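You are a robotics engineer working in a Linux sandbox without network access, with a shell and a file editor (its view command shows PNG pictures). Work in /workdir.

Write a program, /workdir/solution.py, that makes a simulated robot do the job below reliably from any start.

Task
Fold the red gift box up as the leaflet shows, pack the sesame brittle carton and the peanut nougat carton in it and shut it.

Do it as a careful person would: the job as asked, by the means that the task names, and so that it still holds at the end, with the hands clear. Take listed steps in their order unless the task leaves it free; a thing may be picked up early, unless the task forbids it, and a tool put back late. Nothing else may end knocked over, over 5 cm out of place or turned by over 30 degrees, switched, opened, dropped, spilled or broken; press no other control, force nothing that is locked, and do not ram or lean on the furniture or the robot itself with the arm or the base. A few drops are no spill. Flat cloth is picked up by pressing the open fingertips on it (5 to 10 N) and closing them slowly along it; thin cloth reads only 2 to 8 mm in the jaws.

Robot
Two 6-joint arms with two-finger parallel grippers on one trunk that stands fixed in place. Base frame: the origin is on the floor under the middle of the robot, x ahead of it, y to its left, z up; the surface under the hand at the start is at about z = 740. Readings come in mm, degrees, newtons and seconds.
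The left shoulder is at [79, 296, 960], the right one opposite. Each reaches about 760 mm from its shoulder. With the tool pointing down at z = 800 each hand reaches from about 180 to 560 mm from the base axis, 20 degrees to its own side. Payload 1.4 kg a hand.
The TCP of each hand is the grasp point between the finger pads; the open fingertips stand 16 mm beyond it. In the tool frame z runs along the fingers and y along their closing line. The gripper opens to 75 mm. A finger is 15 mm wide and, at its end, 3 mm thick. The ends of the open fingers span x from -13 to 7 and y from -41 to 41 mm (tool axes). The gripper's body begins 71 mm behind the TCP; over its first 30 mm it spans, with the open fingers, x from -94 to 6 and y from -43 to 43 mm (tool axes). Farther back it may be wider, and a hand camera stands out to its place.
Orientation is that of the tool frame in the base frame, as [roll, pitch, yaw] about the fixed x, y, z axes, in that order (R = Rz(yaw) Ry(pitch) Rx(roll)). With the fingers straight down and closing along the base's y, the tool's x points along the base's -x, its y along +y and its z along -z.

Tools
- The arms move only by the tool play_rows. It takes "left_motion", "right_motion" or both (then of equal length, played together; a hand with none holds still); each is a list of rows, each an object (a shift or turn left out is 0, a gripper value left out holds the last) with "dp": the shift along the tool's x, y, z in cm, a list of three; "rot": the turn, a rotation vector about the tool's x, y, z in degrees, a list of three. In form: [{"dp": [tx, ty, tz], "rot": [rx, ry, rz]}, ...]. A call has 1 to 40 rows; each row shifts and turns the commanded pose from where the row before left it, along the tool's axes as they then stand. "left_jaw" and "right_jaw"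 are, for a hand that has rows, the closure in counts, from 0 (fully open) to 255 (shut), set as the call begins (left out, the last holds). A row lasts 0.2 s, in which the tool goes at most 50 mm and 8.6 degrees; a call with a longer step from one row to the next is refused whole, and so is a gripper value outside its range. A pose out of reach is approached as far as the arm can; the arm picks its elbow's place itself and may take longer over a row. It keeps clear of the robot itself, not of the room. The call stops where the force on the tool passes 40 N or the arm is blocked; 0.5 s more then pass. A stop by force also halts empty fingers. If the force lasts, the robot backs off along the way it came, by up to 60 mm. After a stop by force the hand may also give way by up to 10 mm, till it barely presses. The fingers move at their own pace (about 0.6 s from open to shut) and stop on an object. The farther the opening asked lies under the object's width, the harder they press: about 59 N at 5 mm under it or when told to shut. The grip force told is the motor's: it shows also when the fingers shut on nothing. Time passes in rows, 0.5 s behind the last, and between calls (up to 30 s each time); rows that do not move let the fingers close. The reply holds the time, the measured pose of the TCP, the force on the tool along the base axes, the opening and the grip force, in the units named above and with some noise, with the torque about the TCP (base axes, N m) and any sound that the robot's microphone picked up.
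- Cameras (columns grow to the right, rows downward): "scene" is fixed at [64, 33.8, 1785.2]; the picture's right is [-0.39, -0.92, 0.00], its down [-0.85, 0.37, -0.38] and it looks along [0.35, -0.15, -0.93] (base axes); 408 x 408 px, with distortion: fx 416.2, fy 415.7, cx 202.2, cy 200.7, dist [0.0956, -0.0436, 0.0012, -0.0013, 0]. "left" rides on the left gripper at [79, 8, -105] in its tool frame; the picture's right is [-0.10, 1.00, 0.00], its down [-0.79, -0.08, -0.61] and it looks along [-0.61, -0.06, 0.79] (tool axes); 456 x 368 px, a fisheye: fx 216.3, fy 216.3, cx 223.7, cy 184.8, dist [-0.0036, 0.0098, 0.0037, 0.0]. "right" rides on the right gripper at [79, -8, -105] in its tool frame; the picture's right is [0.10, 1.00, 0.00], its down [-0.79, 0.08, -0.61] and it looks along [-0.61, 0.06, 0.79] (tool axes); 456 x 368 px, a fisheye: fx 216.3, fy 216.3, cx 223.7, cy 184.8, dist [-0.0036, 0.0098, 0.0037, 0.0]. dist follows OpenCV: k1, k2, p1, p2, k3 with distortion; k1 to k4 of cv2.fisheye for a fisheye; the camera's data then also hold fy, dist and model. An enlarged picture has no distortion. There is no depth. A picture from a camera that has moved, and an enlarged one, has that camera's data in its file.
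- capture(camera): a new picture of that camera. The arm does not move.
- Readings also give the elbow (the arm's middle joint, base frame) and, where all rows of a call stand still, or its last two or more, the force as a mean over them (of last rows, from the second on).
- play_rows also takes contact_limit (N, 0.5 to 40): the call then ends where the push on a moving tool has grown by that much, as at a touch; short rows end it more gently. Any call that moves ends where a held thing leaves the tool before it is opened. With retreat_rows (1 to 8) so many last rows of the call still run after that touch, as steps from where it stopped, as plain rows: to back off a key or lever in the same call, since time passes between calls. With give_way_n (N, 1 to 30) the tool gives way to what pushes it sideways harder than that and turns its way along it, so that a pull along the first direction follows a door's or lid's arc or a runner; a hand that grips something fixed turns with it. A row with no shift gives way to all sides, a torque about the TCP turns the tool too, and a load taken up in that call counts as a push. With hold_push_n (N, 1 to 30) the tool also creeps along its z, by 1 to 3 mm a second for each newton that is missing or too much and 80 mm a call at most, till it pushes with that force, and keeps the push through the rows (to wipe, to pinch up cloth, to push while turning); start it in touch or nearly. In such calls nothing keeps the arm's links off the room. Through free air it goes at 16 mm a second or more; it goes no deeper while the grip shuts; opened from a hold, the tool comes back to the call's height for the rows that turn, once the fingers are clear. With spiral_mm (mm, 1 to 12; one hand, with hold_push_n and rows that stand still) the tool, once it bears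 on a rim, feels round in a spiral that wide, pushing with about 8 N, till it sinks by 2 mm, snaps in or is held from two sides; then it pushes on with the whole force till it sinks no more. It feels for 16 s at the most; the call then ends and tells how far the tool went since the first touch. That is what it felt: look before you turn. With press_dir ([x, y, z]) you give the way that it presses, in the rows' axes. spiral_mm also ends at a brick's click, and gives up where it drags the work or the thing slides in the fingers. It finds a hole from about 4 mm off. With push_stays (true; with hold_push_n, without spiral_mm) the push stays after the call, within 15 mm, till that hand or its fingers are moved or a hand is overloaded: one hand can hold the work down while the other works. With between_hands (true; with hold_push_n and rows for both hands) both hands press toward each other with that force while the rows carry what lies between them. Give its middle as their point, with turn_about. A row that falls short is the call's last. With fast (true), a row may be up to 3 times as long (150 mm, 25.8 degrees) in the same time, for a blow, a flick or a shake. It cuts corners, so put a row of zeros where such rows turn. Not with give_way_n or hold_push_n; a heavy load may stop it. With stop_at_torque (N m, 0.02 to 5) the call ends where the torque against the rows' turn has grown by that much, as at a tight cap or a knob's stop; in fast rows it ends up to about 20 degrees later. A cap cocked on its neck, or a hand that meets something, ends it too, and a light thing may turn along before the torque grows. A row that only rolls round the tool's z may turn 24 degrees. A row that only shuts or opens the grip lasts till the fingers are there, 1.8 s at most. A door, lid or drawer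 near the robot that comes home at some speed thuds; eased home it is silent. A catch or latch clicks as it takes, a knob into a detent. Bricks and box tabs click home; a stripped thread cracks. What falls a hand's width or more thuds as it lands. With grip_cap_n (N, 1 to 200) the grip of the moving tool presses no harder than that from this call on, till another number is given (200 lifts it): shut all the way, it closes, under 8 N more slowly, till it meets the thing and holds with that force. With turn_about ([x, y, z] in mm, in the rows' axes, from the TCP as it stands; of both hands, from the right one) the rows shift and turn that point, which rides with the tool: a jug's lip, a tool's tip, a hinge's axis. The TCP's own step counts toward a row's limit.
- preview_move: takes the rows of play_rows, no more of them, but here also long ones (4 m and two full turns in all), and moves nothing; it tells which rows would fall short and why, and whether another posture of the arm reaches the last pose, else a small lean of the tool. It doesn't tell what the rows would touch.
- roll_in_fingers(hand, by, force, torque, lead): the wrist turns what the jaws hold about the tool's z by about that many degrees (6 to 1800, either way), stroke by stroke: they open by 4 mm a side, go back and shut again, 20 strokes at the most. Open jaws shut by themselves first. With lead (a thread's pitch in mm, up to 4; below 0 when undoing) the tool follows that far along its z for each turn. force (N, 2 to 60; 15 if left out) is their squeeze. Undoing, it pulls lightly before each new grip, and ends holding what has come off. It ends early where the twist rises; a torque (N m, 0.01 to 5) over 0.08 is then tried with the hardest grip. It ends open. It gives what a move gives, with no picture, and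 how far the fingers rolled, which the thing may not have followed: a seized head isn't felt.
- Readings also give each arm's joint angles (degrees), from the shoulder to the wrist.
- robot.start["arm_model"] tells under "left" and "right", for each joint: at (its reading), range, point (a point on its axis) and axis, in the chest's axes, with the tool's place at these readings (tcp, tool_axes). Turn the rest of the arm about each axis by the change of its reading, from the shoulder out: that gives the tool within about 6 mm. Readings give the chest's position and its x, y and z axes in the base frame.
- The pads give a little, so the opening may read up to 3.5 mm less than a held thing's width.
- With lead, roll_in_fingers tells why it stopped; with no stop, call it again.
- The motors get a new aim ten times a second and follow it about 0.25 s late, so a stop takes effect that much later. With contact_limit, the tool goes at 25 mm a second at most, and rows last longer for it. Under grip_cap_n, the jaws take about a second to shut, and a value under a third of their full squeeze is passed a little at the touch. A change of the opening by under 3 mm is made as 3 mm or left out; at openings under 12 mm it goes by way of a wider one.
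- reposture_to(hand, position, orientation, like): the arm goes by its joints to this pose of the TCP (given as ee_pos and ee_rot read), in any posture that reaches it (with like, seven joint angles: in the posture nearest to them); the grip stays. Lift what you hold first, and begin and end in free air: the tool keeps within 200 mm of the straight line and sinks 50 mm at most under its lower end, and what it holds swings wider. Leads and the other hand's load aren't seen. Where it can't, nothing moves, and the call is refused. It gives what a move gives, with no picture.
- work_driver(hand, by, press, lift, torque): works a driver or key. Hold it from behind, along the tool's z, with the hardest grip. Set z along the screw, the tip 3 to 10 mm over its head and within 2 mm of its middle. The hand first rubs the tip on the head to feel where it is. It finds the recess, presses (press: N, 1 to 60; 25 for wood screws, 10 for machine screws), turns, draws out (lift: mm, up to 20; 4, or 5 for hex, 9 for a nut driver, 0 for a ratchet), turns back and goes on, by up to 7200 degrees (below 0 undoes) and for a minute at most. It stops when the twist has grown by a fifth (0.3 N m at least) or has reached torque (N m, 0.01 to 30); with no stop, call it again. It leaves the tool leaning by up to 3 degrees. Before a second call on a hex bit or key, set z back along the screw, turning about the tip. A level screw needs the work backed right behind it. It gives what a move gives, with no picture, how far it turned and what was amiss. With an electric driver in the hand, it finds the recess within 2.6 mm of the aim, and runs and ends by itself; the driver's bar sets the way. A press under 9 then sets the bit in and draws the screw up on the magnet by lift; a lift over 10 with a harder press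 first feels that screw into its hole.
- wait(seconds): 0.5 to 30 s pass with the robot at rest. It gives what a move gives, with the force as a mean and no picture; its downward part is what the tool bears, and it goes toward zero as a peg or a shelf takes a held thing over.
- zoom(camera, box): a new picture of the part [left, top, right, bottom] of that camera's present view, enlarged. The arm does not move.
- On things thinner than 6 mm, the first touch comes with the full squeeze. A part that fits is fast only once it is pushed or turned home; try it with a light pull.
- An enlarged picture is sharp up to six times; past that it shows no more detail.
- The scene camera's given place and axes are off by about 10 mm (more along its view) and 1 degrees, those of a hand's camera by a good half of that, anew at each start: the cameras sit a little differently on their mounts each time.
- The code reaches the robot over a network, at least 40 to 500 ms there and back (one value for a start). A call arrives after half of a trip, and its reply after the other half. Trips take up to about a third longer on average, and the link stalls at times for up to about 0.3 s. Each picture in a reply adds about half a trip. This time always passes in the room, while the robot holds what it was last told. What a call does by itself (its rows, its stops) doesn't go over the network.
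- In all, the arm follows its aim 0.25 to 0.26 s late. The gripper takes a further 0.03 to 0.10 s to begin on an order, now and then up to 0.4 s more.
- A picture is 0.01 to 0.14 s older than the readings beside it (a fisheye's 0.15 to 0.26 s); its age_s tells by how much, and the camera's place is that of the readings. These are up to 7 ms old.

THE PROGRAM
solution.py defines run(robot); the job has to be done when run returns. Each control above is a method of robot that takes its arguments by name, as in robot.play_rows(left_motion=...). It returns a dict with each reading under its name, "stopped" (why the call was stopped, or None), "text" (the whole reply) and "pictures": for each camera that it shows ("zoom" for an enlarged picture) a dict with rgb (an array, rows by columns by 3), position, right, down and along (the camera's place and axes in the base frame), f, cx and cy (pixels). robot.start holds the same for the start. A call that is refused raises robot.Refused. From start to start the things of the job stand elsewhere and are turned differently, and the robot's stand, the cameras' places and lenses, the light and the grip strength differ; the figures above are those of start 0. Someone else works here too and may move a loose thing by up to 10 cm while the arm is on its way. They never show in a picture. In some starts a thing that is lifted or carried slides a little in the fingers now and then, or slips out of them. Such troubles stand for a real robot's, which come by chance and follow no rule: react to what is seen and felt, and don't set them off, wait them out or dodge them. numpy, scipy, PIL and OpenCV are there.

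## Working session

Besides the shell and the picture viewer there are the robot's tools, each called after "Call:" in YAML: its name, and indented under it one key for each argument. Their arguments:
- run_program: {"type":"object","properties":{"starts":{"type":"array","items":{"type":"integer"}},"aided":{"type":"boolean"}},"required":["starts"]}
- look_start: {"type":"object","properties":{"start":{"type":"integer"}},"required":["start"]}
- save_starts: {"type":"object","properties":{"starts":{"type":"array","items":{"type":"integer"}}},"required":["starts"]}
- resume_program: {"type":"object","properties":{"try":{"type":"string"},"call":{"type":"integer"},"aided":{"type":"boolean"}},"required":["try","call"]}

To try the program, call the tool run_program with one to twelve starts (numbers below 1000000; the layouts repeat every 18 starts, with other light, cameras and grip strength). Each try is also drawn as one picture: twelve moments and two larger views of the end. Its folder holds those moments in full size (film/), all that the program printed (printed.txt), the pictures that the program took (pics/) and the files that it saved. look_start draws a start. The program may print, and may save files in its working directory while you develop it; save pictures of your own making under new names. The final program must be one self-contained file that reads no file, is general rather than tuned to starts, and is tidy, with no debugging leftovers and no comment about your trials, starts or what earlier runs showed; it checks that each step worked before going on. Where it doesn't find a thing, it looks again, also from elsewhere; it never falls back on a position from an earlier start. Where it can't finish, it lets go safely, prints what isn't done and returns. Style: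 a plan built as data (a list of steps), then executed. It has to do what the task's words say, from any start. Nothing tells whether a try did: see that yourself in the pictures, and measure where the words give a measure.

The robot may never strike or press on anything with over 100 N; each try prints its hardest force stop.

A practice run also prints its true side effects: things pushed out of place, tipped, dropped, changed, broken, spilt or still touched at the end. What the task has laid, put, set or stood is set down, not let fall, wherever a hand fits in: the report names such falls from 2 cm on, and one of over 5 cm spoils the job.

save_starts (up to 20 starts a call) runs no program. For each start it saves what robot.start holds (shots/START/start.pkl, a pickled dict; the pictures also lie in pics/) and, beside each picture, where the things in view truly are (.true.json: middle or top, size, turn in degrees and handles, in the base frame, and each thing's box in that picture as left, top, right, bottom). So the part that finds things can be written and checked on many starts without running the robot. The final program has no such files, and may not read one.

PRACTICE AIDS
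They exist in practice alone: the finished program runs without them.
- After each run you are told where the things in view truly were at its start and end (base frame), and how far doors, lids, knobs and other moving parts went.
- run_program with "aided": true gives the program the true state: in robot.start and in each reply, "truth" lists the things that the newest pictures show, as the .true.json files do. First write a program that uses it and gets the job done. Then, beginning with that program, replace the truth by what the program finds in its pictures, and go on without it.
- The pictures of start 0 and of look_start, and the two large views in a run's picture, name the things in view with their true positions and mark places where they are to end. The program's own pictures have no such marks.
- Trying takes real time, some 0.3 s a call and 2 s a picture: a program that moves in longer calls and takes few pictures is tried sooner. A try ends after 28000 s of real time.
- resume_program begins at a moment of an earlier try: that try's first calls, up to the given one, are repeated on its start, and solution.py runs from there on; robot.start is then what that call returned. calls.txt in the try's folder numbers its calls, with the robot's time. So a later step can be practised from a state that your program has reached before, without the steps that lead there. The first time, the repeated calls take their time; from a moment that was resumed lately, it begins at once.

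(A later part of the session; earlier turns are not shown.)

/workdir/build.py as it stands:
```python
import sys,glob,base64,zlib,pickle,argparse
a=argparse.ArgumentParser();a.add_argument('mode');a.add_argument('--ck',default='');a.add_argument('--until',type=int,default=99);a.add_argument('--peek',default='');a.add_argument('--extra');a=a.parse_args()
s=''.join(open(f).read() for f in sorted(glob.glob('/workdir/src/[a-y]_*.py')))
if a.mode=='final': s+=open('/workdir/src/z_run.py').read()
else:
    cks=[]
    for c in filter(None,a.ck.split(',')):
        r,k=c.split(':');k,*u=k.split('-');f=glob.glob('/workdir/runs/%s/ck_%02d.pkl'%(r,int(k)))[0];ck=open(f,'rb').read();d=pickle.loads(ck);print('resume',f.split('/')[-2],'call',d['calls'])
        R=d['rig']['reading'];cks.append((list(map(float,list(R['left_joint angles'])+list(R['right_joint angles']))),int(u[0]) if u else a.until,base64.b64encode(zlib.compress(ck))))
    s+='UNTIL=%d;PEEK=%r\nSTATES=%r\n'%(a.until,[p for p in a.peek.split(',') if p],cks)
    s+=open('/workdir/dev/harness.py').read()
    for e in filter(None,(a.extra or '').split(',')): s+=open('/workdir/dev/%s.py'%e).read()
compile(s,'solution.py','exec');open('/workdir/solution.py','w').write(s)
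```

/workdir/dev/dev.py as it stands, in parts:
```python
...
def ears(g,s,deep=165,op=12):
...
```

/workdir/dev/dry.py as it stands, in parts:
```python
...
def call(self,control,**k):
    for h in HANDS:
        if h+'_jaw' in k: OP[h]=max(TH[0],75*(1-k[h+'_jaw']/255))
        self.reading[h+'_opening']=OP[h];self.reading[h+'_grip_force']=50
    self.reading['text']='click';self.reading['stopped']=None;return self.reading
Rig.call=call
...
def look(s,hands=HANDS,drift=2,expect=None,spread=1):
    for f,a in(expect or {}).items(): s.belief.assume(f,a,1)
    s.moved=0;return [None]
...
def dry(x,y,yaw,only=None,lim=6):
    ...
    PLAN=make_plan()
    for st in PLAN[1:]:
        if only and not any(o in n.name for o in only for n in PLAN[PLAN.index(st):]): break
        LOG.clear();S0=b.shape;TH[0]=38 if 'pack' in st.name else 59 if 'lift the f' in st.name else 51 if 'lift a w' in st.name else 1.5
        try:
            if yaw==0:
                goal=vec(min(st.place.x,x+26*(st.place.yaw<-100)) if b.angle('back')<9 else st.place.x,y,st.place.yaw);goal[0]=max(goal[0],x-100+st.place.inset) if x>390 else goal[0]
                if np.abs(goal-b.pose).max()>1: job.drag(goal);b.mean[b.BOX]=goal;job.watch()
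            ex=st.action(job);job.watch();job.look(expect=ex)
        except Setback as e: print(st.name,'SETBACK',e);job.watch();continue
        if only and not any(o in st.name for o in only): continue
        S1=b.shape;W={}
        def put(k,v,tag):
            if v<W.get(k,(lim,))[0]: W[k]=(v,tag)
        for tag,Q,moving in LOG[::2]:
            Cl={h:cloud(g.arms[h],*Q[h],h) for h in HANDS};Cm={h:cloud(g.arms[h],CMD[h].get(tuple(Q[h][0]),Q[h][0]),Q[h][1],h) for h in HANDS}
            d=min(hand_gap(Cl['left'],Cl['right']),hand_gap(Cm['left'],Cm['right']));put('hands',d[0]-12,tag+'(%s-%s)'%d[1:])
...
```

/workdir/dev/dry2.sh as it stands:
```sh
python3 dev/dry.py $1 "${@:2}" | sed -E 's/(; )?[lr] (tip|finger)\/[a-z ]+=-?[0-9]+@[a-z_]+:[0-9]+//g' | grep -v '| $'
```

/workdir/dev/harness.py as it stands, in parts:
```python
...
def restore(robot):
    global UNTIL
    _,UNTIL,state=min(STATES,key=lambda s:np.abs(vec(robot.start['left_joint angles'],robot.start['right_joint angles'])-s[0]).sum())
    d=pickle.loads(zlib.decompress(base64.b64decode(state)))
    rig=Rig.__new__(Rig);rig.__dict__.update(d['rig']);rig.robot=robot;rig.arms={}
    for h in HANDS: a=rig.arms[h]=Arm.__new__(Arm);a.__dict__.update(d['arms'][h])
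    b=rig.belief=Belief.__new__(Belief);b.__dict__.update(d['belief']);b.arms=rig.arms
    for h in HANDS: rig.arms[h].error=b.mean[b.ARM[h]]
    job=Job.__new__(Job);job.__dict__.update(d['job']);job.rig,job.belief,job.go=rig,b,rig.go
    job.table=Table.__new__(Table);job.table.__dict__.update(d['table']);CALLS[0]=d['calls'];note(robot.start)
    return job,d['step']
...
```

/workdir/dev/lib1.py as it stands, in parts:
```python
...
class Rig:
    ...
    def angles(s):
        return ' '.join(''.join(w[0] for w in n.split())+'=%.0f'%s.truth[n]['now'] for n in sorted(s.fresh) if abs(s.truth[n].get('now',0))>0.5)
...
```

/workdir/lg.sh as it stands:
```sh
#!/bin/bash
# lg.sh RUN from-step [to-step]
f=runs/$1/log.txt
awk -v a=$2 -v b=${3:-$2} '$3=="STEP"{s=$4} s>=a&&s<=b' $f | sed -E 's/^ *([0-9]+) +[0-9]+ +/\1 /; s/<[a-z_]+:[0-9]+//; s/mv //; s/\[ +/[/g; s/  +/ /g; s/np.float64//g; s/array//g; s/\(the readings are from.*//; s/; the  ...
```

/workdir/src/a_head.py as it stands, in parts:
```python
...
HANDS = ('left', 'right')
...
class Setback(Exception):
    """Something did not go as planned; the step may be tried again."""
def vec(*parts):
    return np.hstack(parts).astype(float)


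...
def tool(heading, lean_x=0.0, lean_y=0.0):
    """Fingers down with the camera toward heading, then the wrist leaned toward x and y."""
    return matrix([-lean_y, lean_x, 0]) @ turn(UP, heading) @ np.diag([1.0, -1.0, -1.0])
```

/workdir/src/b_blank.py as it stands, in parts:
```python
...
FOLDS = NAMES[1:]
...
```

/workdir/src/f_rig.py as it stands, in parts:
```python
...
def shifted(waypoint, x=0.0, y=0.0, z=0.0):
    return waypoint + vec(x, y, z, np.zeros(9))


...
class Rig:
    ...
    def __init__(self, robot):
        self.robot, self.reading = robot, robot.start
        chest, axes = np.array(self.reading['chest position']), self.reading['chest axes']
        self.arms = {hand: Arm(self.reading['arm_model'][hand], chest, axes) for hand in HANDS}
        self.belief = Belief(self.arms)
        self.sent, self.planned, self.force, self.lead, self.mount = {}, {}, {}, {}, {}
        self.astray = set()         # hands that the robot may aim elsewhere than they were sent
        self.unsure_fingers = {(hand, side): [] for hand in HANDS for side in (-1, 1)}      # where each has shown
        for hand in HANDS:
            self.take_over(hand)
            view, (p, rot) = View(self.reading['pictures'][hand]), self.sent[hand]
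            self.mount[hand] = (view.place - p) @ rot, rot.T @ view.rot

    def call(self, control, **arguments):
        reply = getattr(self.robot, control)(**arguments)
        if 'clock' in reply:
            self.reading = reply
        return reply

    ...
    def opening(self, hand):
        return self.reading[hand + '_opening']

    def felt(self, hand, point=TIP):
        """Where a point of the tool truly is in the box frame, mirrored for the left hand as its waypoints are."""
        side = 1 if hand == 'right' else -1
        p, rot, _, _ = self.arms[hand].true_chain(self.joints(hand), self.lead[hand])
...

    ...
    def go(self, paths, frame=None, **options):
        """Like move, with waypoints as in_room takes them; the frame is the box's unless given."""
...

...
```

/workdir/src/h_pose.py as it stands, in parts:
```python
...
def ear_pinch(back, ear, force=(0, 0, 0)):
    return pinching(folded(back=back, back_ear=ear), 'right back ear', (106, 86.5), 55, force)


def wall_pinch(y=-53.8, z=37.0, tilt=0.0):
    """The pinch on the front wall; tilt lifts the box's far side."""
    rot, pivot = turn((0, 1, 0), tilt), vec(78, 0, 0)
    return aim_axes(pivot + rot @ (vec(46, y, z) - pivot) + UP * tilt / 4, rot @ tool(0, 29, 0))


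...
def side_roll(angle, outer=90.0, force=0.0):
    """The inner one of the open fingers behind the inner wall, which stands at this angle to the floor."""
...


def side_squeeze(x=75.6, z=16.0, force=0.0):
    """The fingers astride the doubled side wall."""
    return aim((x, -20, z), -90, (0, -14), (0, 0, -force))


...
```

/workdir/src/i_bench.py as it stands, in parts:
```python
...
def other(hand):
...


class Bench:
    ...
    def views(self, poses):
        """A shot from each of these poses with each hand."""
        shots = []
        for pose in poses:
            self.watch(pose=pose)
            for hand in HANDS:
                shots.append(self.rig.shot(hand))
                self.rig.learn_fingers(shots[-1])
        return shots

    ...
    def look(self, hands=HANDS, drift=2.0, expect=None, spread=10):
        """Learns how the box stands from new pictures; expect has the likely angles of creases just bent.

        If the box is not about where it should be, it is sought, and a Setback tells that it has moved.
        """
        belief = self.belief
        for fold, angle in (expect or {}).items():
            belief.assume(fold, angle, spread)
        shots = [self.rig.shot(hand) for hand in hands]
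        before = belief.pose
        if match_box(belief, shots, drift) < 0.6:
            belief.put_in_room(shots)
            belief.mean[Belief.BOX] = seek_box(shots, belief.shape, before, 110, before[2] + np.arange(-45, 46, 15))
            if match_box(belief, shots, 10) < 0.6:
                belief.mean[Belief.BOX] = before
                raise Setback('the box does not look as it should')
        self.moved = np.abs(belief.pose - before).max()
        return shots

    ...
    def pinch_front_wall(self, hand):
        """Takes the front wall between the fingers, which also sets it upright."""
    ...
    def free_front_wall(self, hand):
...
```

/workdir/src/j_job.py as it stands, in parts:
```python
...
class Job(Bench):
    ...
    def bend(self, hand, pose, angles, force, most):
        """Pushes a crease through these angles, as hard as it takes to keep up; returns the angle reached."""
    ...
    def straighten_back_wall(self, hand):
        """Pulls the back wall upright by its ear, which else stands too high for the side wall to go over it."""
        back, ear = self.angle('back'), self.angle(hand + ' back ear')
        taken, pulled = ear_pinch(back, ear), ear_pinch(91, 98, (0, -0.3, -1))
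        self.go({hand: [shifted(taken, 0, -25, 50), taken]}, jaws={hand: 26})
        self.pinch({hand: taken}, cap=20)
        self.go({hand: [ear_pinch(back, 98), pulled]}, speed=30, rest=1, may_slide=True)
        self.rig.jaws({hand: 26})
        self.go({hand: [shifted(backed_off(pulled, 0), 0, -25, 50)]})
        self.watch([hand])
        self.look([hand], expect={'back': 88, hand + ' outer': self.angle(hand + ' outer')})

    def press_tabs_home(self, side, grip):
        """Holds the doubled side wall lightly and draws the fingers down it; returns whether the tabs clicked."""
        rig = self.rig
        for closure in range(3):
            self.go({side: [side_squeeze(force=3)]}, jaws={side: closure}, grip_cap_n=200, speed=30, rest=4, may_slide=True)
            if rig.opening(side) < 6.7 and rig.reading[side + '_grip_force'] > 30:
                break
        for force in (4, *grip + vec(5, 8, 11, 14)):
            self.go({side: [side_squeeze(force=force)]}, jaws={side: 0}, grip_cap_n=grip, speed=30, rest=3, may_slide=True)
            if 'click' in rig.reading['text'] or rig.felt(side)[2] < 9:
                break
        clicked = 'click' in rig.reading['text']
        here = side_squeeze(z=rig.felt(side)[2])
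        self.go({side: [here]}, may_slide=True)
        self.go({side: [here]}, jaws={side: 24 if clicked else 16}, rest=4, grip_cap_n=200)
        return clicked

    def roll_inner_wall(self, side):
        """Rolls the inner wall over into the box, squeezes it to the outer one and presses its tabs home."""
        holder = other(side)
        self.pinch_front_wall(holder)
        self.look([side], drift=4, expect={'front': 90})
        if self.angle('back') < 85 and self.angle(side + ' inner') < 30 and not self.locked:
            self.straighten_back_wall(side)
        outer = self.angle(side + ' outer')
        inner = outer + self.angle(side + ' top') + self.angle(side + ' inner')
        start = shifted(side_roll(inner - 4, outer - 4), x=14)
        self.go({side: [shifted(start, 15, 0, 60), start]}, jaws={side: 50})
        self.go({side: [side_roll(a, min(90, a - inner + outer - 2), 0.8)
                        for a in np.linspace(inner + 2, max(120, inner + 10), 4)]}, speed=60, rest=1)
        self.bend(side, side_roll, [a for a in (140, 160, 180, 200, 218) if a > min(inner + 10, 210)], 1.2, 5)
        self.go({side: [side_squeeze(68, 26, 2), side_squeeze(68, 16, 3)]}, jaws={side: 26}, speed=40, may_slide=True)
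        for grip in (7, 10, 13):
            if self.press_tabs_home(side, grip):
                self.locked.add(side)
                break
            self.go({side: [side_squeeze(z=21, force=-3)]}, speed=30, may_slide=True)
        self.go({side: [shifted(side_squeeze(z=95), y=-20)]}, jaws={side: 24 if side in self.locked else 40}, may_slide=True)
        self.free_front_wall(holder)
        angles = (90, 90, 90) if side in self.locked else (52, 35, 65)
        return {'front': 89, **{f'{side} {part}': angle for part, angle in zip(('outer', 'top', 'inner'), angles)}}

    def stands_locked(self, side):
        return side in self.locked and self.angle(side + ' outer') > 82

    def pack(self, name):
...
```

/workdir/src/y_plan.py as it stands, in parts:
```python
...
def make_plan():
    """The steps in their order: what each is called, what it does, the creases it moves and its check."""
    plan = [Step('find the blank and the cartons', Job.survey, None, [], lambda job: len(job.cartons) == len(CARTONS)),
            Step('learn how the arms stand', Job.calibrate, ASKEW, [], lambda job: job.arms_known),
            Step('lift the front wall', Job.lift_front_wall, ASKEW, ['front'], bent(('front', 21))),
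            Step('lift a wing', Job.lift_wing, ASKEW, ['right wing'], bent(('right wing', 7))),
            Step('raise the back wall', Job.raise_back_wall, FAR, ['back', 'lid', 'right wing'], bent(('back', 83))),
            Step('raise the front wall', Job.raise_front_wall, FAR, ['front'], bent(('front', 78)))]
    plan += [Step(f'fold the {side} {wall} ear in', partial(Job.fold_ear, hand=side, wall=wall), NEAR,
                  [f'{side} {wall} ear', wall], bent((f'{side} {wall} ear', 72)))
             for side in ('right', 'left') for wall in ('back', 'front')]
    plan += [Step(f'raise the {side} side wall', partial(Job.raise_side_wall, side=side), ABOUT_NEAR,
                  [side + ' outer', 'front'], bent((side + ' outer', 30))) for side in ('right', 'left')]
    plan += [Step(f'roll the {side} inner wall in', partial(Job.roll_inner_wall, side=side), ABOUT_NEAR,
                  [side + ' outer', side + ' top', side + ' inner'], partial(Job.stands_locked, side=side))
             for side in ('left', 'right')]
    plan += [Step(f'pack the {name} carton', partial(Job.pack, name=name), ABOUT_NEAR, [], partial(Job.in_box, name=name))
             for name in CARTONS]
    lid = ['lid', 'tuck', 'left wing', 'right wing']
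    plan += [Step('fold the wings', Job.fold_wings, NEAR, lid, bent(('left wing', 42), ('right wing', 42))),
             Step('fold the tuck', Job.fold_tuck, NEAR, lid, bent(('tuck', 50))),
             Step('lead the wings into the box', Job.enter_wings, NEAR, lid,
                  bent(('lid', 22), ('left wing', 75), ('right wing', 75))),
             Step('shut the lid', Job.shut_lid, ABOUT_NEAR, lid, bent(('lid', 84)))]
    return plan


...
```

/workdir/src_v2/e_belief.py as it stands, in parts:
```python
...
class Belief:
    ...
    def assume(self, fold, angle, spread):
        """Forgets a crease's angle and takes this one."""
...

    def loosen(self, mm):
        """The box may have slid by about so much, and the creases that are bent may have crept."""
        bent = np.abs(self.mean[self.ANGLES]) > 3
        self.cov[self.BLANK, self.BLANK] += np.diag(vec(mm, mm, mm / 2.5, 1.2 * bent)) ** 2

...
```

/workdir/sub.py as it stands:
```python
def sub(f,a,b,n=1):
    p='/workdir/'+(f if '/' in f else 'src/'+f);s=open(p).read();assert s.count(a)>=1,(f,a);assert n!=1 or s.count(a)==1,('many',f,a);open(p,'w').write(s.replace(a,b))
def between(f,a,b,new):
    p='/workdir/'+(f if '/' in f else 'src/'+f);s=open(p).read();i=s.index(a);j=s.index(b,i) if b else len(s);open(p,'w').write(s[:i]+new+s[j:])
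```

View /workdir/runs/071_start0/film.png

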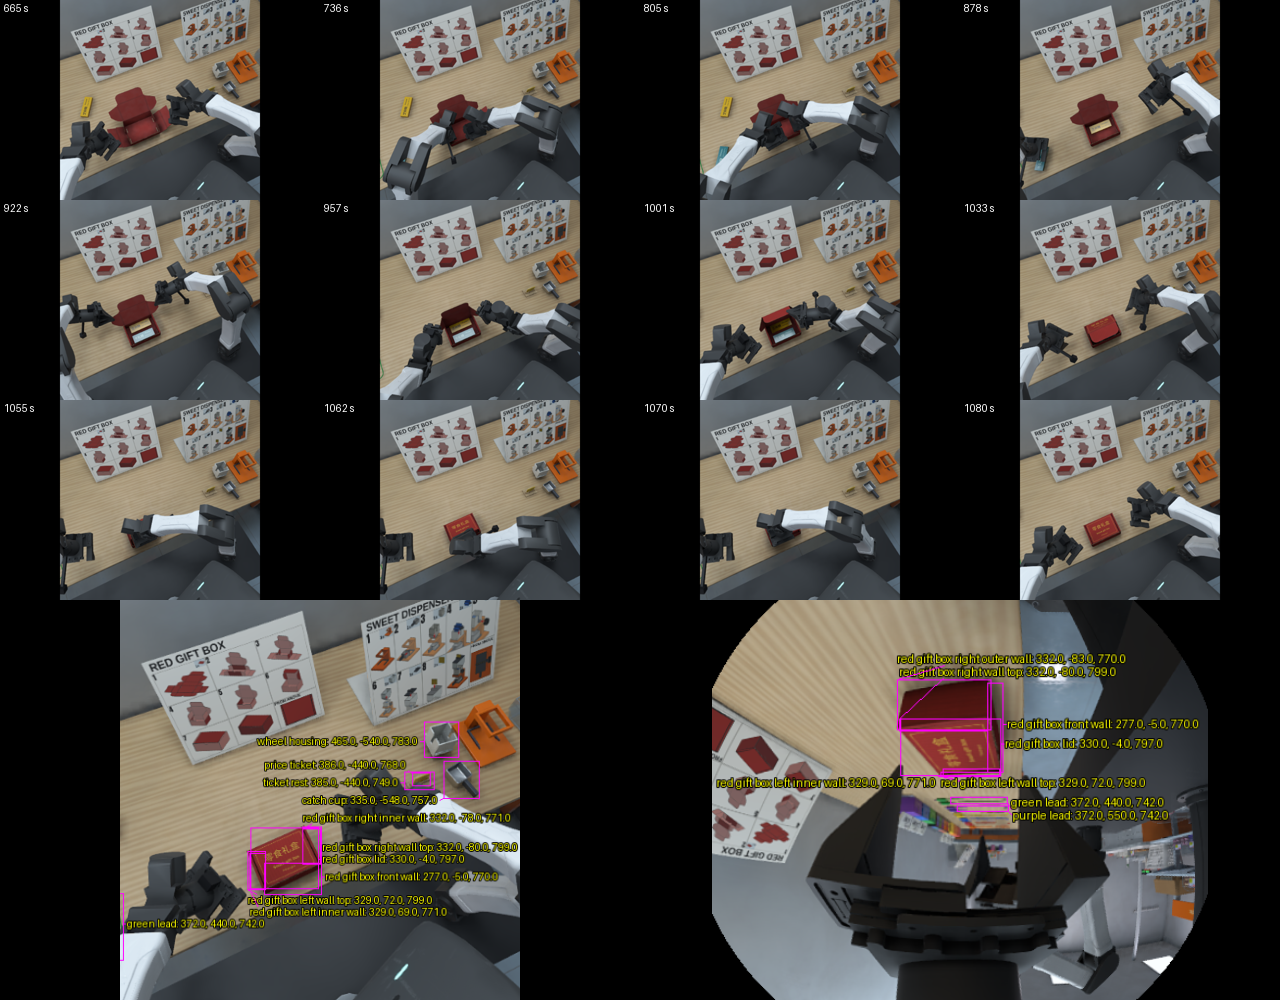

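```bash
cd /workdir; W=170 ./lg.sh 071_start0 12 13 | grep -A1 -E "press_tabs|roll_inner_wall:166[7-9]|look" | grep -v "^--" | sed -E 's/roll_inner_wall/R/; s/press_tabs_home/P/; s/(rfe|lid|rw)=[-0-9/*]+ ?//g' | head -64
```

```text
303 look R:1661 l 0.93 [344.3 -0.2 269.7] (331 -2 -90) back=78/78 lo=47/46 lt=-0/4 li=6/1 lfe=83/87 lbe=84 ro=46/46 rt=-1/5* ri=7/1* 
304 straighten_back_wall:1632 l[-79 31 39] d[-3 -1 0] F[-1 -3 2] o25.8 
316 look straighten_back_wall:1638 l 0.88 [345.1 0.2 269.8] (332 -1 -90) lo=47 lt=-4/4* li=8/1* lfe=82/87 lbe=84 ro=46/46 rt=-1/5* ri=7/1* 
317 R:1667 l[-194 -18 55] d[-1 -2 1] F[0 0 2] o49.8 
318 peek lo=46 lt=4 li=1 lfe=87 ro=46 rt=5 ri=1 (332 -1 -90)
319 R:1668 l[-84 -18 90] d[-1 0 0] F[-3 -3 1] o49.8 
320 peek lt=15 li=10 ro=46 rt=5 ri=1 (332 -1 -90)
333 P:1644 l[-76 -20 16] d[0 -1 -3] F[2 1 0] o5.6 g59 
334 peek lt=77 li=103 ro=45 rt=5 ri=1 (332 -1 -90)
335 P:1648 l[-76 -20 16] d[1 -1 -3] F[3 1 0] o6.2 g11 
336 peek lt=77 li=103 ro=45 rt=5 ri=1 (333 -1 -90)
337 P:1648 l[-76 -20 16] d[1 -1 -3] F[4 2 4] o6.2 g10 
338 peek lt=77 li=103 ro=45 rt=5 ri=1 (333 -1 -90)
339 P:1648 l[-76 -20 16] d[0 -1 -4] F[2 2 7] o6.2 g10 
340 peek lt=79 li=102 ro=45 rt=5 ri=1 (333 -1 -90)
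341 P:1648 l[-76 -20 16] d[0 -2 -5] F[1 -1 9] o6.2 g11 
342 peek li=93 ro=45 rt=5 ri=1 (333 -1 -90)
343 P:1648 l[-76 -20 16] d[-1 -1 -5] F[2 -1 12] o6.2 g11 ['heard: click, click']
344 peek ro=45 rt=5 ri=1 (333 -1 -90)
345 P:1653 l[-76 -20 11] d[1 0 -1] F[1 -2 1] o6.4 g5 
346 peek ro=45 rt=5 ri=1 (333 -1 -90)
347 P:1654 l[-76 -20 11] d[1 -1 -1] F[0 -2 0] o24.4 
348 peek ro=45 rt=5 ri=1 (333 -1 -90)
358 look lr 0.92 [346.2 0.4 269.8] (333 -1 -90) lt=76/88* li=88/92 lfe=81/90* lbe=84/90* ro=45/45 rt=-1/5* ri=9/1* rbe=87/88 
358 STEP 13 roll the right inner wall in
364 look R:1661 r 0.89 [343.8 -1.6 269.6] (331 -1 -91) lt=73/88* li=88/92 lfe=81 lbe=84 ro=45 rt=-0/5 ri=9/1* rbe=86/88 
365 R:1667 r[194 -18 55] d[1 -4 0] F[2 -2 2] o50.4 
366 peek ro=45 rt=5 ri=1 (331 -1 -91)
367 R:1668 r[84 -18 90] d[1 -2 0] F[3 -2 -1] o50.4 
368 peek rt=15 ri=10 (331 -1 -91)
381 P:1644 r[76 -20 16] d[-3 -2 -2] F[-4 1 0] o5.6 g59 
382 peek rt=71 ri=109 (332 -1 -91)
383 P:1648 r[76 -20 16] d[-2 -2 -2] F[-3 2 0] o6.2 g10 
384 peek rt=71 ri=109 (332 -1 -91)
385 P:1648 r[76 -20 16] d[-2 -2 -3] F[-3 0 6] o6.2 g10 
386 peek rt=74 ri=106 (331 -1 -91)
387 P:1648 r[76 -20 16] d[-2 -1 -3] F[-2 0 8] o6.2 g11 
388 peek rt=78 ri=102 (332 -1 -91)
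389 P:1648 r[76 -20 16] d[-2 -2 -3] F[-2 0 10] o6.2 g11 
390 peek rt=86 ri=94 (332 -1 -91)
391 P:1648 r[76 -20 16] d[-1 -2 -8] F[-1 -2 8] o6.4 g6 ['heard: click, click']
392 peek (332 -1 -91)
393 P:1653 r[76 -20 8] d[-2 -2 -3] F[-3 1 0] o6.4 g5 
394 peek (331 -2 -91)
395 P:1654 r[76 -20 8] d[5 -3 -3] F[0 0 2] o24.4 
396 peek (331 -1 -91)
406 look lr 0.96 [345.7 -0.6 269.6] (332 -2 -91) lt=72/88* li=87/92 lfe=82 lbe=84 rt=78/88* ri=88/92 rbe=85/90 
```

```bash
cd /workdir; W=190 ./lg.sh 071_start0 14 19 | grep -vE "watch|free_front|pinch_front" | sed -E 's/(lfe|lbe|rbe|rfe|lt|rt|li|ri)=[-0-9/*]+ ?//g' | awk '/peek/{printf " ->%s", substr($0,index($0,"peek")+4);next}{printf "\n%s",$0}' | cut -c1-210 | head -90
```

```text
406 STEP 14 pack the sesame brittle carton
407 take:1281 r[260 -50 190] d[1 -3 0] F[0 -3 -1] o75.0  -> lid=-24 rw=19 (332 -2 -91)
409 take:1282 l[-230 -50 150] d[-1 1 0] F[0 -1 0] o74.6  -> lid=-24 rw=19 (332 -2 -91)
411 take:1285 l[-225 243 108] d[-2 -2 0] F[0 1 0] o61.6  -> lid=-24 rw=19 (332 -2 -91)
413 carton take:1288 sesame 1 (([590.8, 222.8, 150.8]), (18.0)) ([578.0, 221.0, 749.0], -29.0, 0)
414 take:1285 l[-225 244 48] d[-3 -6 -4] F[-1 -7 -1] o61.6  -> lid=-24 rw=19 (332 -2 -91)
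416 carton take:1288 sesame 1 (([589.1, 224.4, 151.6]), (18.0)) ([578.0, 221.0, 749.0], -29.0, 0)
417 take:1299 l[-226 242 35] d[-1 1 4] F[1 1 0] o61.6  -> lid=-24 rw=19 (332 -2 -91)
419 take:1300 l[-226 242 7] d[-2 0 3] F[1 0 2] o61.6  -> lid=-24 rw=19 (332 -2 -91)
421 take:1302 l[-226 242 7] d[-2 0 -2] F[1 0 1] o37.2 g16  -> lid=-24 rw=19 (332 -2 -91)
423 carry:1311 l[-226 242 39] d[-3 -5 -8] F[0 1 -3] o37.2 g16 
424 carry:1311 l[-205 -25 90] d[-1 0 2] F[1 0 -3] o37.2 g17  -> lid=-24 rw=19 (332 -2 -91)
426 look check_unmoved:1201 r 0.92 [344.7 0.2 269.5] (332 -2 -91) lid=-23/-24 rw=19/19
427 carry:1311 l[0 27 43] d[-3 -3 -2] F[0 0 1] o37.2 g16  -> lid=-24 rw=19 (332 -2 -91)
429 carry:1311 l[0 27 23] d[-3 -3 -1] F[-2 -1 0] o37.2 g16 
430 carry:1311 l[0 27 15] d[-2 -2 -1] F[1 0 0] o37.2 g16 
431 set_down:1321 l[0 27 15] d[-2 -1 -1] F[0 1 0] o48.2  -> lid=-24 rw=19 (332 -2 -91)
433 set_down:1322 l[0 -5 103] d[-2 0 -2] F[-1 -2 -1] o48.2  -> lid=-24 rw=19 (332 -2 -91)
435 set_down:1323 l[0 -5 103] d[-1 1 1] F[0 -1 -1] o75.0  -> lid=-24 rw=19 (332 -2 -91)
437 carton find_carton:1221 sesame 1 (([368.8, -6.9, 88.1]), (18.0)) ([354.0, -2.0, 751.0], -91.0, 0)
440 look lr 0.96 [345.6 -0.5 269.5] (332 -2 -91) lid=-23/-24 rw=18/19
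440 STEP 15 pack the peanut nougat carton
441 take:1281 r[260 -50 190] d[0 -2 -1] F[-1 -3 -2] o75.0  -> lid=-24 rw=19 (332 -2 -91)
443 take:1282 l[-230 -50 150] d[-1 0 0] F[1 -1 0] o75.0  -> lid=-24 rw=19 (332 -2 -91)
445 take:1285 l[-320 -9 108] d[-1 -1 1] F[0 0 1] o63.0  -> rw=19 (332 -2 -91)
447 carton take:1288 peanut 1 (([340.9, 316.8, 151.8]), (18.0)) ([327.0, 317.0, 749.0], -29.0, 0)
448 take:1285 l[-317 -7 48] d[-1 -1 1] F[-2 0 1] o63.0  -> rw=19 (332 -2 -91)
450 carton take:1288 peanut 1 (([341.2, 317.3, 151.4]), (18.0)) ([327.0, 317.0, 749.0], -29.0, 0)
451 take:1299 l[-318 -7 35] d[-1 -2 1] F[1 -1 2] o63.0  -> rw=19 (332 -2 -91)
453 take:1300 l[-318 -7 7] d[-1 -1 1] F[1 0 1] o63.0  -> rw=19 (332 -2 -91)
455 take:1302 l[-318 -7 7] d[-1 -2 -1] F[1 -1 2] o37.2 g17  -> rw=19 (332 -2 -91)
457 carry:1311 l[-318 -7 39] d[-2 0 2] F[1 1 -4] o37.2 g17 
458 carry:1311 l[-205 -25 90] d[-2 -1 1] F[0 1 -3] o37.2 g17  -> lid=-24 rw=19 (332 -2 -91)
460 look check_unmoved:1201 r 0.91 [345.3 0.2 269.5] (332 -2 -91) lid=-23/-24 lo=87/90 rw=18/19
461 carry:1311 l[0 -23 43] d[-2 0 0] F[0 2 2] o37.2 g17  -> lid=-24 rw=19 (332 -2 -91)
463 carry:1311 l[0 -23 20] d[-3 -1 0] F[0 2 2] o37.2 g17 
464 carry:1311 l[0 -23 12] d[-3 -1 1] F[0 0 1] o37.2 g17 
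465 set_down:1321 l[0 -23 12] d[-2 -1 1] F[-1 0 1] o48.0  -> lid=-24 rw=19 (328 -1 -90)
467 set_down:1322 l[0 -5 103] d[-1 1 0] F[0 1 -1] o48.0  -> lid=-24 rw=19 (328 -1 -90)
469 set_down:1323 l[0 -5 103] d[-1 1 2] F[1 1 -1] o75.0  -> lid=-24 rw=19 (328 -1 -90)
471 carton find_carton:1221 peanut 1 (([319.9, -3.4, 89.8]), (18.0)) ([305.0, 1.0, 751.0], -90.0, 0)
474 look lr 0.92 [340.9 -0.5 270.4] (328 -1 -90) lid=-23/-24 rw=18/19
474 STEP 16 fold the wings
475 fold_wings:1713 l[-101 81 120] d[0 -1 1] F[-1 3 -1] o30.0 r[100 72 124] d[1 -3 -3] F[1 0 1] o29.8  -> lid=-24 rw=19 (328 -1 -90)
477 pinch:1438 l[-101 81 120] d[0 0 1] F[-1 3 -1] o1.0 g59 r[100 72 124] d[1 -3 -3] F[0 -1 0] o1.2 g59  -> lid=-24 rw=18 (327 -1 -90)
479 fold_wings:1715 l[-92 47 128] d[1 -1 2] F[1 4 0] o1.0 g59 r[92 47 128] d[2 -6 -3] F[0 1 0] o1.2 g59  -> lid=-13 lw=44 rw=45 (324 -3 -90)
481 fold_wings:1716 l[-60 40 130] d[2 1 2] F[-2 0 2] o1.0 g59 r[92 47 128] d[2 -4 -2] F[1 1 -1] o1.2 g59  -> lid=-13 lw=108 rw=44 (326 -3 -90)
483 fold_wings:1716 l[-60 40 130] d[2 1 3] F[-3 0 2] o1.0 g59 r[92 47 128] d[3 -5 -3] F[0 1 -2] o1.2 g59  -> lid=-13 lw=108 rw=44 (326 -3 -90)
485 fold_wings:1717 l[-88 44 129] d[0 1 2] F[1 0 4] o1.0 g59 r[60 40 130] d[-1 -3 -2] F[2 0 1] o1.2 g59  -> lid=-13 lw=54 rw=107 (327 -2 -90)
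487 fold_wings:1717 l[-88 44 129] d[0 1 2] F[0 0 4] o1.0 g59 r[60 40 130] d[-1 -3 -2] F[2 0 0] o1.2 g59  -> lid=-13 lw=54 rw=107 (327 -2 -90)
489 fold_wings:1718 l[-88 33 127] d[2 1 3] F[0 -1 4] o1.0 g59 r[88 33 127] d[1 -4 -2] F[0 0 2] o1.2 g58  -> lid=-4 lw=54 rw=55 (327 -3 -90)
491 fold_wings:1720 l[-88 33 127] d[-1 0 0] F[0 -1 2] o30.0 r[88 33 127] d[2 -3 -2] F[0 1 1] o30.0  -> lid=-15 lw=54 rw=56 (327 -3 -90)
493 fold_wings:1721 l[-114 -3 149] d[0 3 4] F[3 1 -1] o30.0 r[114 -3 149] d[-1 1 6] F[-2 1 -1] o30.0  -> lid=-15 lw=54 rw=56 (327 -3 -90)
497 look lr 0.93 [340.1 -2. 270.4] (327 -3 -90) lid=-14/-15 lw=52/54 rw=56/56
497 STEP 17 fold the tuck
498 fold_tuck:1726 r[42 88 187] d[1 -2 1] F[1 3 0] o29.8  -> lid=-15 lw=54 rw=56 (327 -3 -90)
500 pinch:1438 r[42 88 187] d[1 -2 1] F[1 3 -2] o1.2 g59  -> lid=-14 tuck=-2 lw=54 rw=56 (326 -3 -89)
502 fold_tuck:1728 r[42 99 146] d[-1 -2 3] F[0 -2 5] o1.0 g59  -> lid=-40 tuck=111 lw=54 rw=49 (327 -3 -89)
505 fold_tuck:1732 r[42 39 178] d[1 -1 2] F[0 3 -2] o1.0 g59  -> lid=-5 tuck=63 lw=54 rw=50 (326 -4 -89)
507 fold_tuck:1733 r[42 39 178] d[1 -1 3] F[0 2 -1] o30.0  -> lid=-14 tuck=63 lw=54 rw=50 (326 -4 -90)
509 fold_tuck:1734 r[152 9 178] d[1 -1 5] F[-1 1 -1] o30.0  -> lid=-14 tuck=63 lw=54 rw=50 (326 -4 -90)
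513 look lr 0.94 [339.8 -3. 270.5] (326 -4 -90) lid=-12/-14 tuck=62/63 lw=52/54 rw=49/50
513 STEP 18 lead the wings into the box
514 enter_wings:1743 l[-84 64 129] d[-1 0 1] F[0 4 0] o49.8 r[84 64 129] d[0 -2 1] F[-1 4 1] o49.6  -> lid=-14 tuck=63 lw=54 rw=50 (326 -4 -90)
516 enter_wings:1746 l[-54 -3 79] d[-1 -2 3] F[-1 1 1] o49.8 r[54 -3 79] d[1 -3 3] F[1 1 1] o49.6  -> lid=55 tuck=63 (325 -4 -90)
518 enter_wings:1747 l[-66 -3 79] d[0 3 2] F[1 3 -2] o49.8 r[66 -3 79] d[0 1 3] F[-1 2 -1] o49.6  -> lid=52 tuck=63 (325 -4 -90)
520 enter_wings:1748 l[-154 10 100] d[0 2 2] F[3 3 -2] o49.8 r[154 10 100] d[1 0 2] F[-1 2 -1] o49.6  -> lid=36 tuck=63 lw=87 rw=87 (324 -4 -89)
524 look lr 0.92 [337.5 -2.3 270.8] (324 -4 -89) lid=38/36 tuck=65/63 rw=91/87
524 STEP 19 shut the lid
525 shut_lid:1757 l[-260 -50 190] d[-1 0 -1] F[0 -1 -1] o74.8  -> lid=36 tuck=63 lw=87 rw=87 (324 -4 -89)
527 shut_lid:1759 r[21 8 156] d[2 -2 -1] F[5 -4 -1] o54.4  -> lid=36 tuck=63 lw=87 rw=87 (324 -4 -89)
529 shut_lid:1760 r[21 -31 105] d[0 1 4] F[-1 2 0] o54.6  -> lid=50 tuck=66 (324 -4 -89)
531 grip:1754 r[21 -29 102] d[1 -1 3] F[-1 2 0] o49.6  -> lid=51 tuck=79 (323 -4 -90)
533 grip:1754 r[21 -26 99] d[1 -4 2] F[-1 1 0] o44.8  -> lid=54 (323 -4 -90)
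535 grip:1754 r[21 -23 98] d[1 -6 1] F[-2 1 0] o39.6  -> lid=55 tuck=95 (324 -4 -90)
537 grip:1754 r[21 -21 97] d[1 -8 -1] F[-2 2 0] o35.8  -> lid=57 tuck=102 (324 -4 -90)
539 grip:1754 r[21 -18 97] d[2 -7 -1] F[-1 2 1] o29.0  -> lid=59 tuck=108 (329 -4 -89)
541 grip:1754 r[21 -23 86] d[2 -6 -2] F[-1 0 2] o29.2  -> lid=68 tuck=106 (330 -4 -89)
543 grip:1754 r[21 -27 76] d[2 -3 -2] F[0 1 2] o33.2  -> lid=73 tuck=102 (331 -4 -89)
545 shut_lid:1766 r[21 -27 76] d[2 -2 0] F[0 2 3] o41.2  -> lid=73 tuck=102 (331 -4 -89)
547 shut_lid:1767 r[11 -34 87] d[3 -2 -1] F[0 1 0] o41.2  -> lid=73 tuck=102 (330 -4 -89)
549 shut_lid:1768 r[11 -39 61] d[3 -1 -2] F[2 0 3] o41.2  -> (330 -4 -89)
551 shut_lid:1769 r[11 -39 111] d[1 -2 1] F[1 0 -1] o41.2  -> (330 -4 -89)
555 look lr 0.94 [344.1 -2.8 271.1] (330 -4 -89) lid=87/91 
555 END True 19
```

```bash
cd /workdir; cat > /tmp/e6.py <<'EOF'
import sys;sys.path.insert(0,'/workdir')
from sub import *
between('j_job.py',"    def press_tabs_home","    def roll_inner_wall",'''    def press_tabs_home(self, side, grip):
        """Holds the doubled side wall lightly and draws the fingers down it; returns whether the tabs clicked."""
        rig = self.rig
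        for closure in range(3):
            self.go({side: [side_squeeze(force=1)]}, jaws={side: closure}, grip_cap_n=200, speed=30, rest=4, may_slide=True)
            if rig.opening(side) < 6.7 and rig.reading[side + '_grip_force'] > 30:
                break
        height = rig.felt(side)[2]
        for force in (2, *grip + vec(4, 8, 11, 14, 17, 20)):
            self.go({side: [side_squeeze(z=height, force=force)]}, jaws={side: 0}, grip_cap_n=grip, speed=30, rest=3, may_slide=True)
            clicked = 'click' in rig.reading['text']
            if clicked or rig.felt(side)[2] < 8:
                break
        here = side_squeeze(z=rig.felt(side)[2])
        self.go({side: [here]}, may_slide=True)
        self.go({side: [here]}, jaws={side: 24 if clicked else 16}, rest=4, grip_cap_n=200)
        return clicked

''')
sub('j_job.py',"[side_squeeze(68, 26, 2), side_squeeze(68, 16, 3)]","[side_squeeze(68, 26, 2), side_squeeze(68, force=3)]")
sub('j_job.py',"[side_squeeze(z=21, force=-3)]","[side_squeeze(force=-3)]")
sub('h_pose.py',"def side_squeeze(x=75.6, z=16.0,","def side_squeeze(x=75.6, z=20.0,")
sub('j_job.py','''        angles = (90, 90, 90) if side in self.locked else (52, 35, 65)
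        return {'front': 89, **{f'{side} {part}': angle for part, angle in zip(('outer', 'top', 'inner'), angles)}}

    def stands_locked(self, side):
        return side in self.locked and self.angle(side + ' outer') > 82
''','''        if side not in self.locked:
            return {side + ' outer': 52, side + ' top': 35, side + ' inner': 65}
        self.belief.fix({f'{side} {part}': 89.5 for part in ('outer', 'top', 'inner', 'front ear', 'back ear')})
        self.belief.fix({'front': 89.5, 'back': 88.5})

    def stands_locked(self, side):
        return side in self.locked
''')
sub('e_belief.py',"    def loosen(self, mm):",'''    def fix(self, angles):
        """These creases can no longer leave these angles."""
        for fold, angle in angles.items():
            self.assume(fold, angle, 0.5)
            self.free[FOLDS.index(fold)] = False

    def loosen(self, mm):''')
sub('e_belief.py',"bent = np.abs(self.mean[self.ANGLES]) > 3","bent = self.free & (np.abs(self.mean[self.ANGLES]) > 3)")
sub('e_belief.py',"        for hand in HANDS:\n            arms[hand].error","        self.free = np.ones(len(FOLDS), bool)\n        for hand in HANDS:\n            arms[hand].error")
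sub('i_bench.py',"""        for fold, angle in (expect or {}).items():
            belief.assume(fold, angle, spread)""","""        for fold, angle in (expect or {}).items():
            if belief.free[FOLDS.index(fold)]:
                belief.assume(fold, angle, spread)""")
sub('j_job.py',"ear_pinch(91, 98,","ear_pinch(91, 96,")
sub('j_job.py',"ear_pinch(back, 98)","ear_pinch(back, 96)")
sub('h_pose.py',"(106, 86.5), 55, force)","(106, 86.5), 62, force)")
sub('h_pose.py',"rot @ tool(0, 29, 0))","rot @ tool(0, 33, 0))")
sub('dev/harness.py',"b.arms=rig.arms\n","b.arms=rig.arms;b.__dict__.setdefault('free',np.ones(len(FOLDS),bool))\n")
sub('dev/dry.py',"ex=st.action(job);","(b.assume('back',78,1) if 'roll the l' in st.name else 0);ex=st.action(job);")
EOF
python3 /tmp/e6.py; bash dev/dry2.sh 340,-25,0/390,25,0 "side wall" "roll" 2>&1 | cut -c1-330
```

```text
=== box 340.0 -25.0 0.0
roll the right inner wall in 90 | ; r plate/right wing=4@press_tabs_home:1663
=== box 390.0 25.0 0.0
roll the right inner wall in 90 | ; r plate/right wing=4@press_tabs_home:1663
```

```bash
cd /workdir; cat > /tmp/e7.py <<'EOF'
import sys;sys.path.insert(0,'/workdir')
from sub import *
between('j_job.py',"    def press_tabs_home","    def stands_locked",'''    def press_tabs_home(self, side, grip):
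        """Holds the doubled side wall lightly and draws the fingers down it, till its tabs click."""
        rig, clicks = self.rig, self.rig.clicks
        for closure in range(3):
            self.go({side: [side_squeeze(force=1)]}, jaws={side: closure}, grip_cap_n=200, speed=30, rest=4, may_slide=True)
            if rig.opening(side) < 6.7 and rig.reading[side + '_grip_force'] > 30:
                break
        height = rig.felt(side)[2]
        for force in (2, *grip + vec(4, 8, 11, 14, 17, 20)):
            if rig.clicks == clicks and rig.felt(side)[2] > 8:
                self.go({side: [side_squeeze(z=height, force=force)]}, jaws={side: 0}, grip_cap_n=grip, speed=30, rest=3, may_slide=True)
        if rig.clicks > clicks:
            self.locked.add(side)
            self.belief.fix({f'{side} {part}': 89.5 for part in ('outer', 'top', 'inner', 'front ear', 'back ear')})
            self.belief.fix({'front': 89.5, 'back': 88.5})
        here = side_squeeze(z=rig.felt(side)[2])
        self.go({side: [here]}, may_slide=True)
        self.go({side: [here]}, jaws={side: 24 if side in self.locked else 16}, rest=4, grip_cap_n=200)

    def roll_over(self, side):
        """Rolls the inner wall over into the box, which leaves the fingers astride both walls."""
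        outer = self.angle(side + ' outer')
        inner = outer + self.angle(side + ' top') + self.angle(side + ' inner')
        if inner > 245:
            return self.go({side: [shifted(side_squeeze(72, 95), y=-20), side_squeeze(72)]}, jaws={side: 36}, speed=80)
        start = shifted(side_roll(inner - 4, outer - 4), x=14)
        self.go({side: [shifted(start, 15, 0, 60), start]}, jaws={side: 50})
        self.go({side: [side_roll(a, min(90, a - inner + outer - 2), 0.8)
                        for a in np.linspace(inner + 2, max(120, inner + 45), 4)]}, speed=60, rest=1)
        self.bend(side, side_roll, [a for a in (140, 160, 180, 200, 218) if a > min(inner + 45, 210)], 1.2, 5)
        self.go({side: [side_squeeze(68, 26, 2), side_squeeze(68, force=3)]}, jaws={side: 26}, speed=40, may_slide=True)

    def lock_side_wall(self, side):
        """One hand holds the front wall upright while the other doubles the side wall over the ears."""
        holder = other(side)
        self.pinch_front_wall(holder)
        self.look([side], drift=4, expect={'front': 90})
        if self.angle('back') < 85 and self.angle(side + ' inner') < 30:
            self.straighten_back_wall(side)
        self.roll_over(side)
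        for grip in (7, 10, 13):
            self.press_tabs_home(side, grip)
            if side in self.locked:
                break
            self.go({side: [side_squeeze(force=-3)]}, speed=30, may_slide=True)
        self.go({side: [shifted(side_squeeze(z=95), y=-20)]}, jaws={side: 24 if side in self.locked else 40}, may_slide=True)
        self.free_front_wall(holder)
        if side not in self.locked:
            raise Setback('the tabs did not click')

''')
sub('y_plan.py',"Job.roll_inner_wall","Job.lock_side_wall")
sub('f_rig.py',"        if 'clock' in reply:\n","        self.clicks += reply.get('text', '').count('click')\n        if 'clock' in reply:\n")
sub('f_rig.py',"        self.astray = set()","        self.clicks = 0             # how many have been heard\n        self.astray = set()")
sub('dev/harness.py',"rig.robot=robot;","rig.robot=robot;rig.__dict__.setdefault('clicks',0);")
sub('dev/dry.py',"self.reading['text']='click';","self.clicks+=k.get('grip_cap_n')==7;self.reading['text']='click';")
EOF
python3 /tmp/e7.py; grep -h -o "heard: .*" runs/*/log.txt runs/*/printed.txt 2>/dev/null | sort | uniq -c | sort -rn | head; bash dev/dry2.sh 390,0,0 "roll" 2>&1 | cut -c1-330; python3 build.py dev --peek press_tabs_home,shut_lid
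```

```text
      6 heard: click, click']
=== box 390.0 0.0 0.0
roll the right inner wall in 90 | ; r plate/right wing=4@press_tabs_home:1667
```

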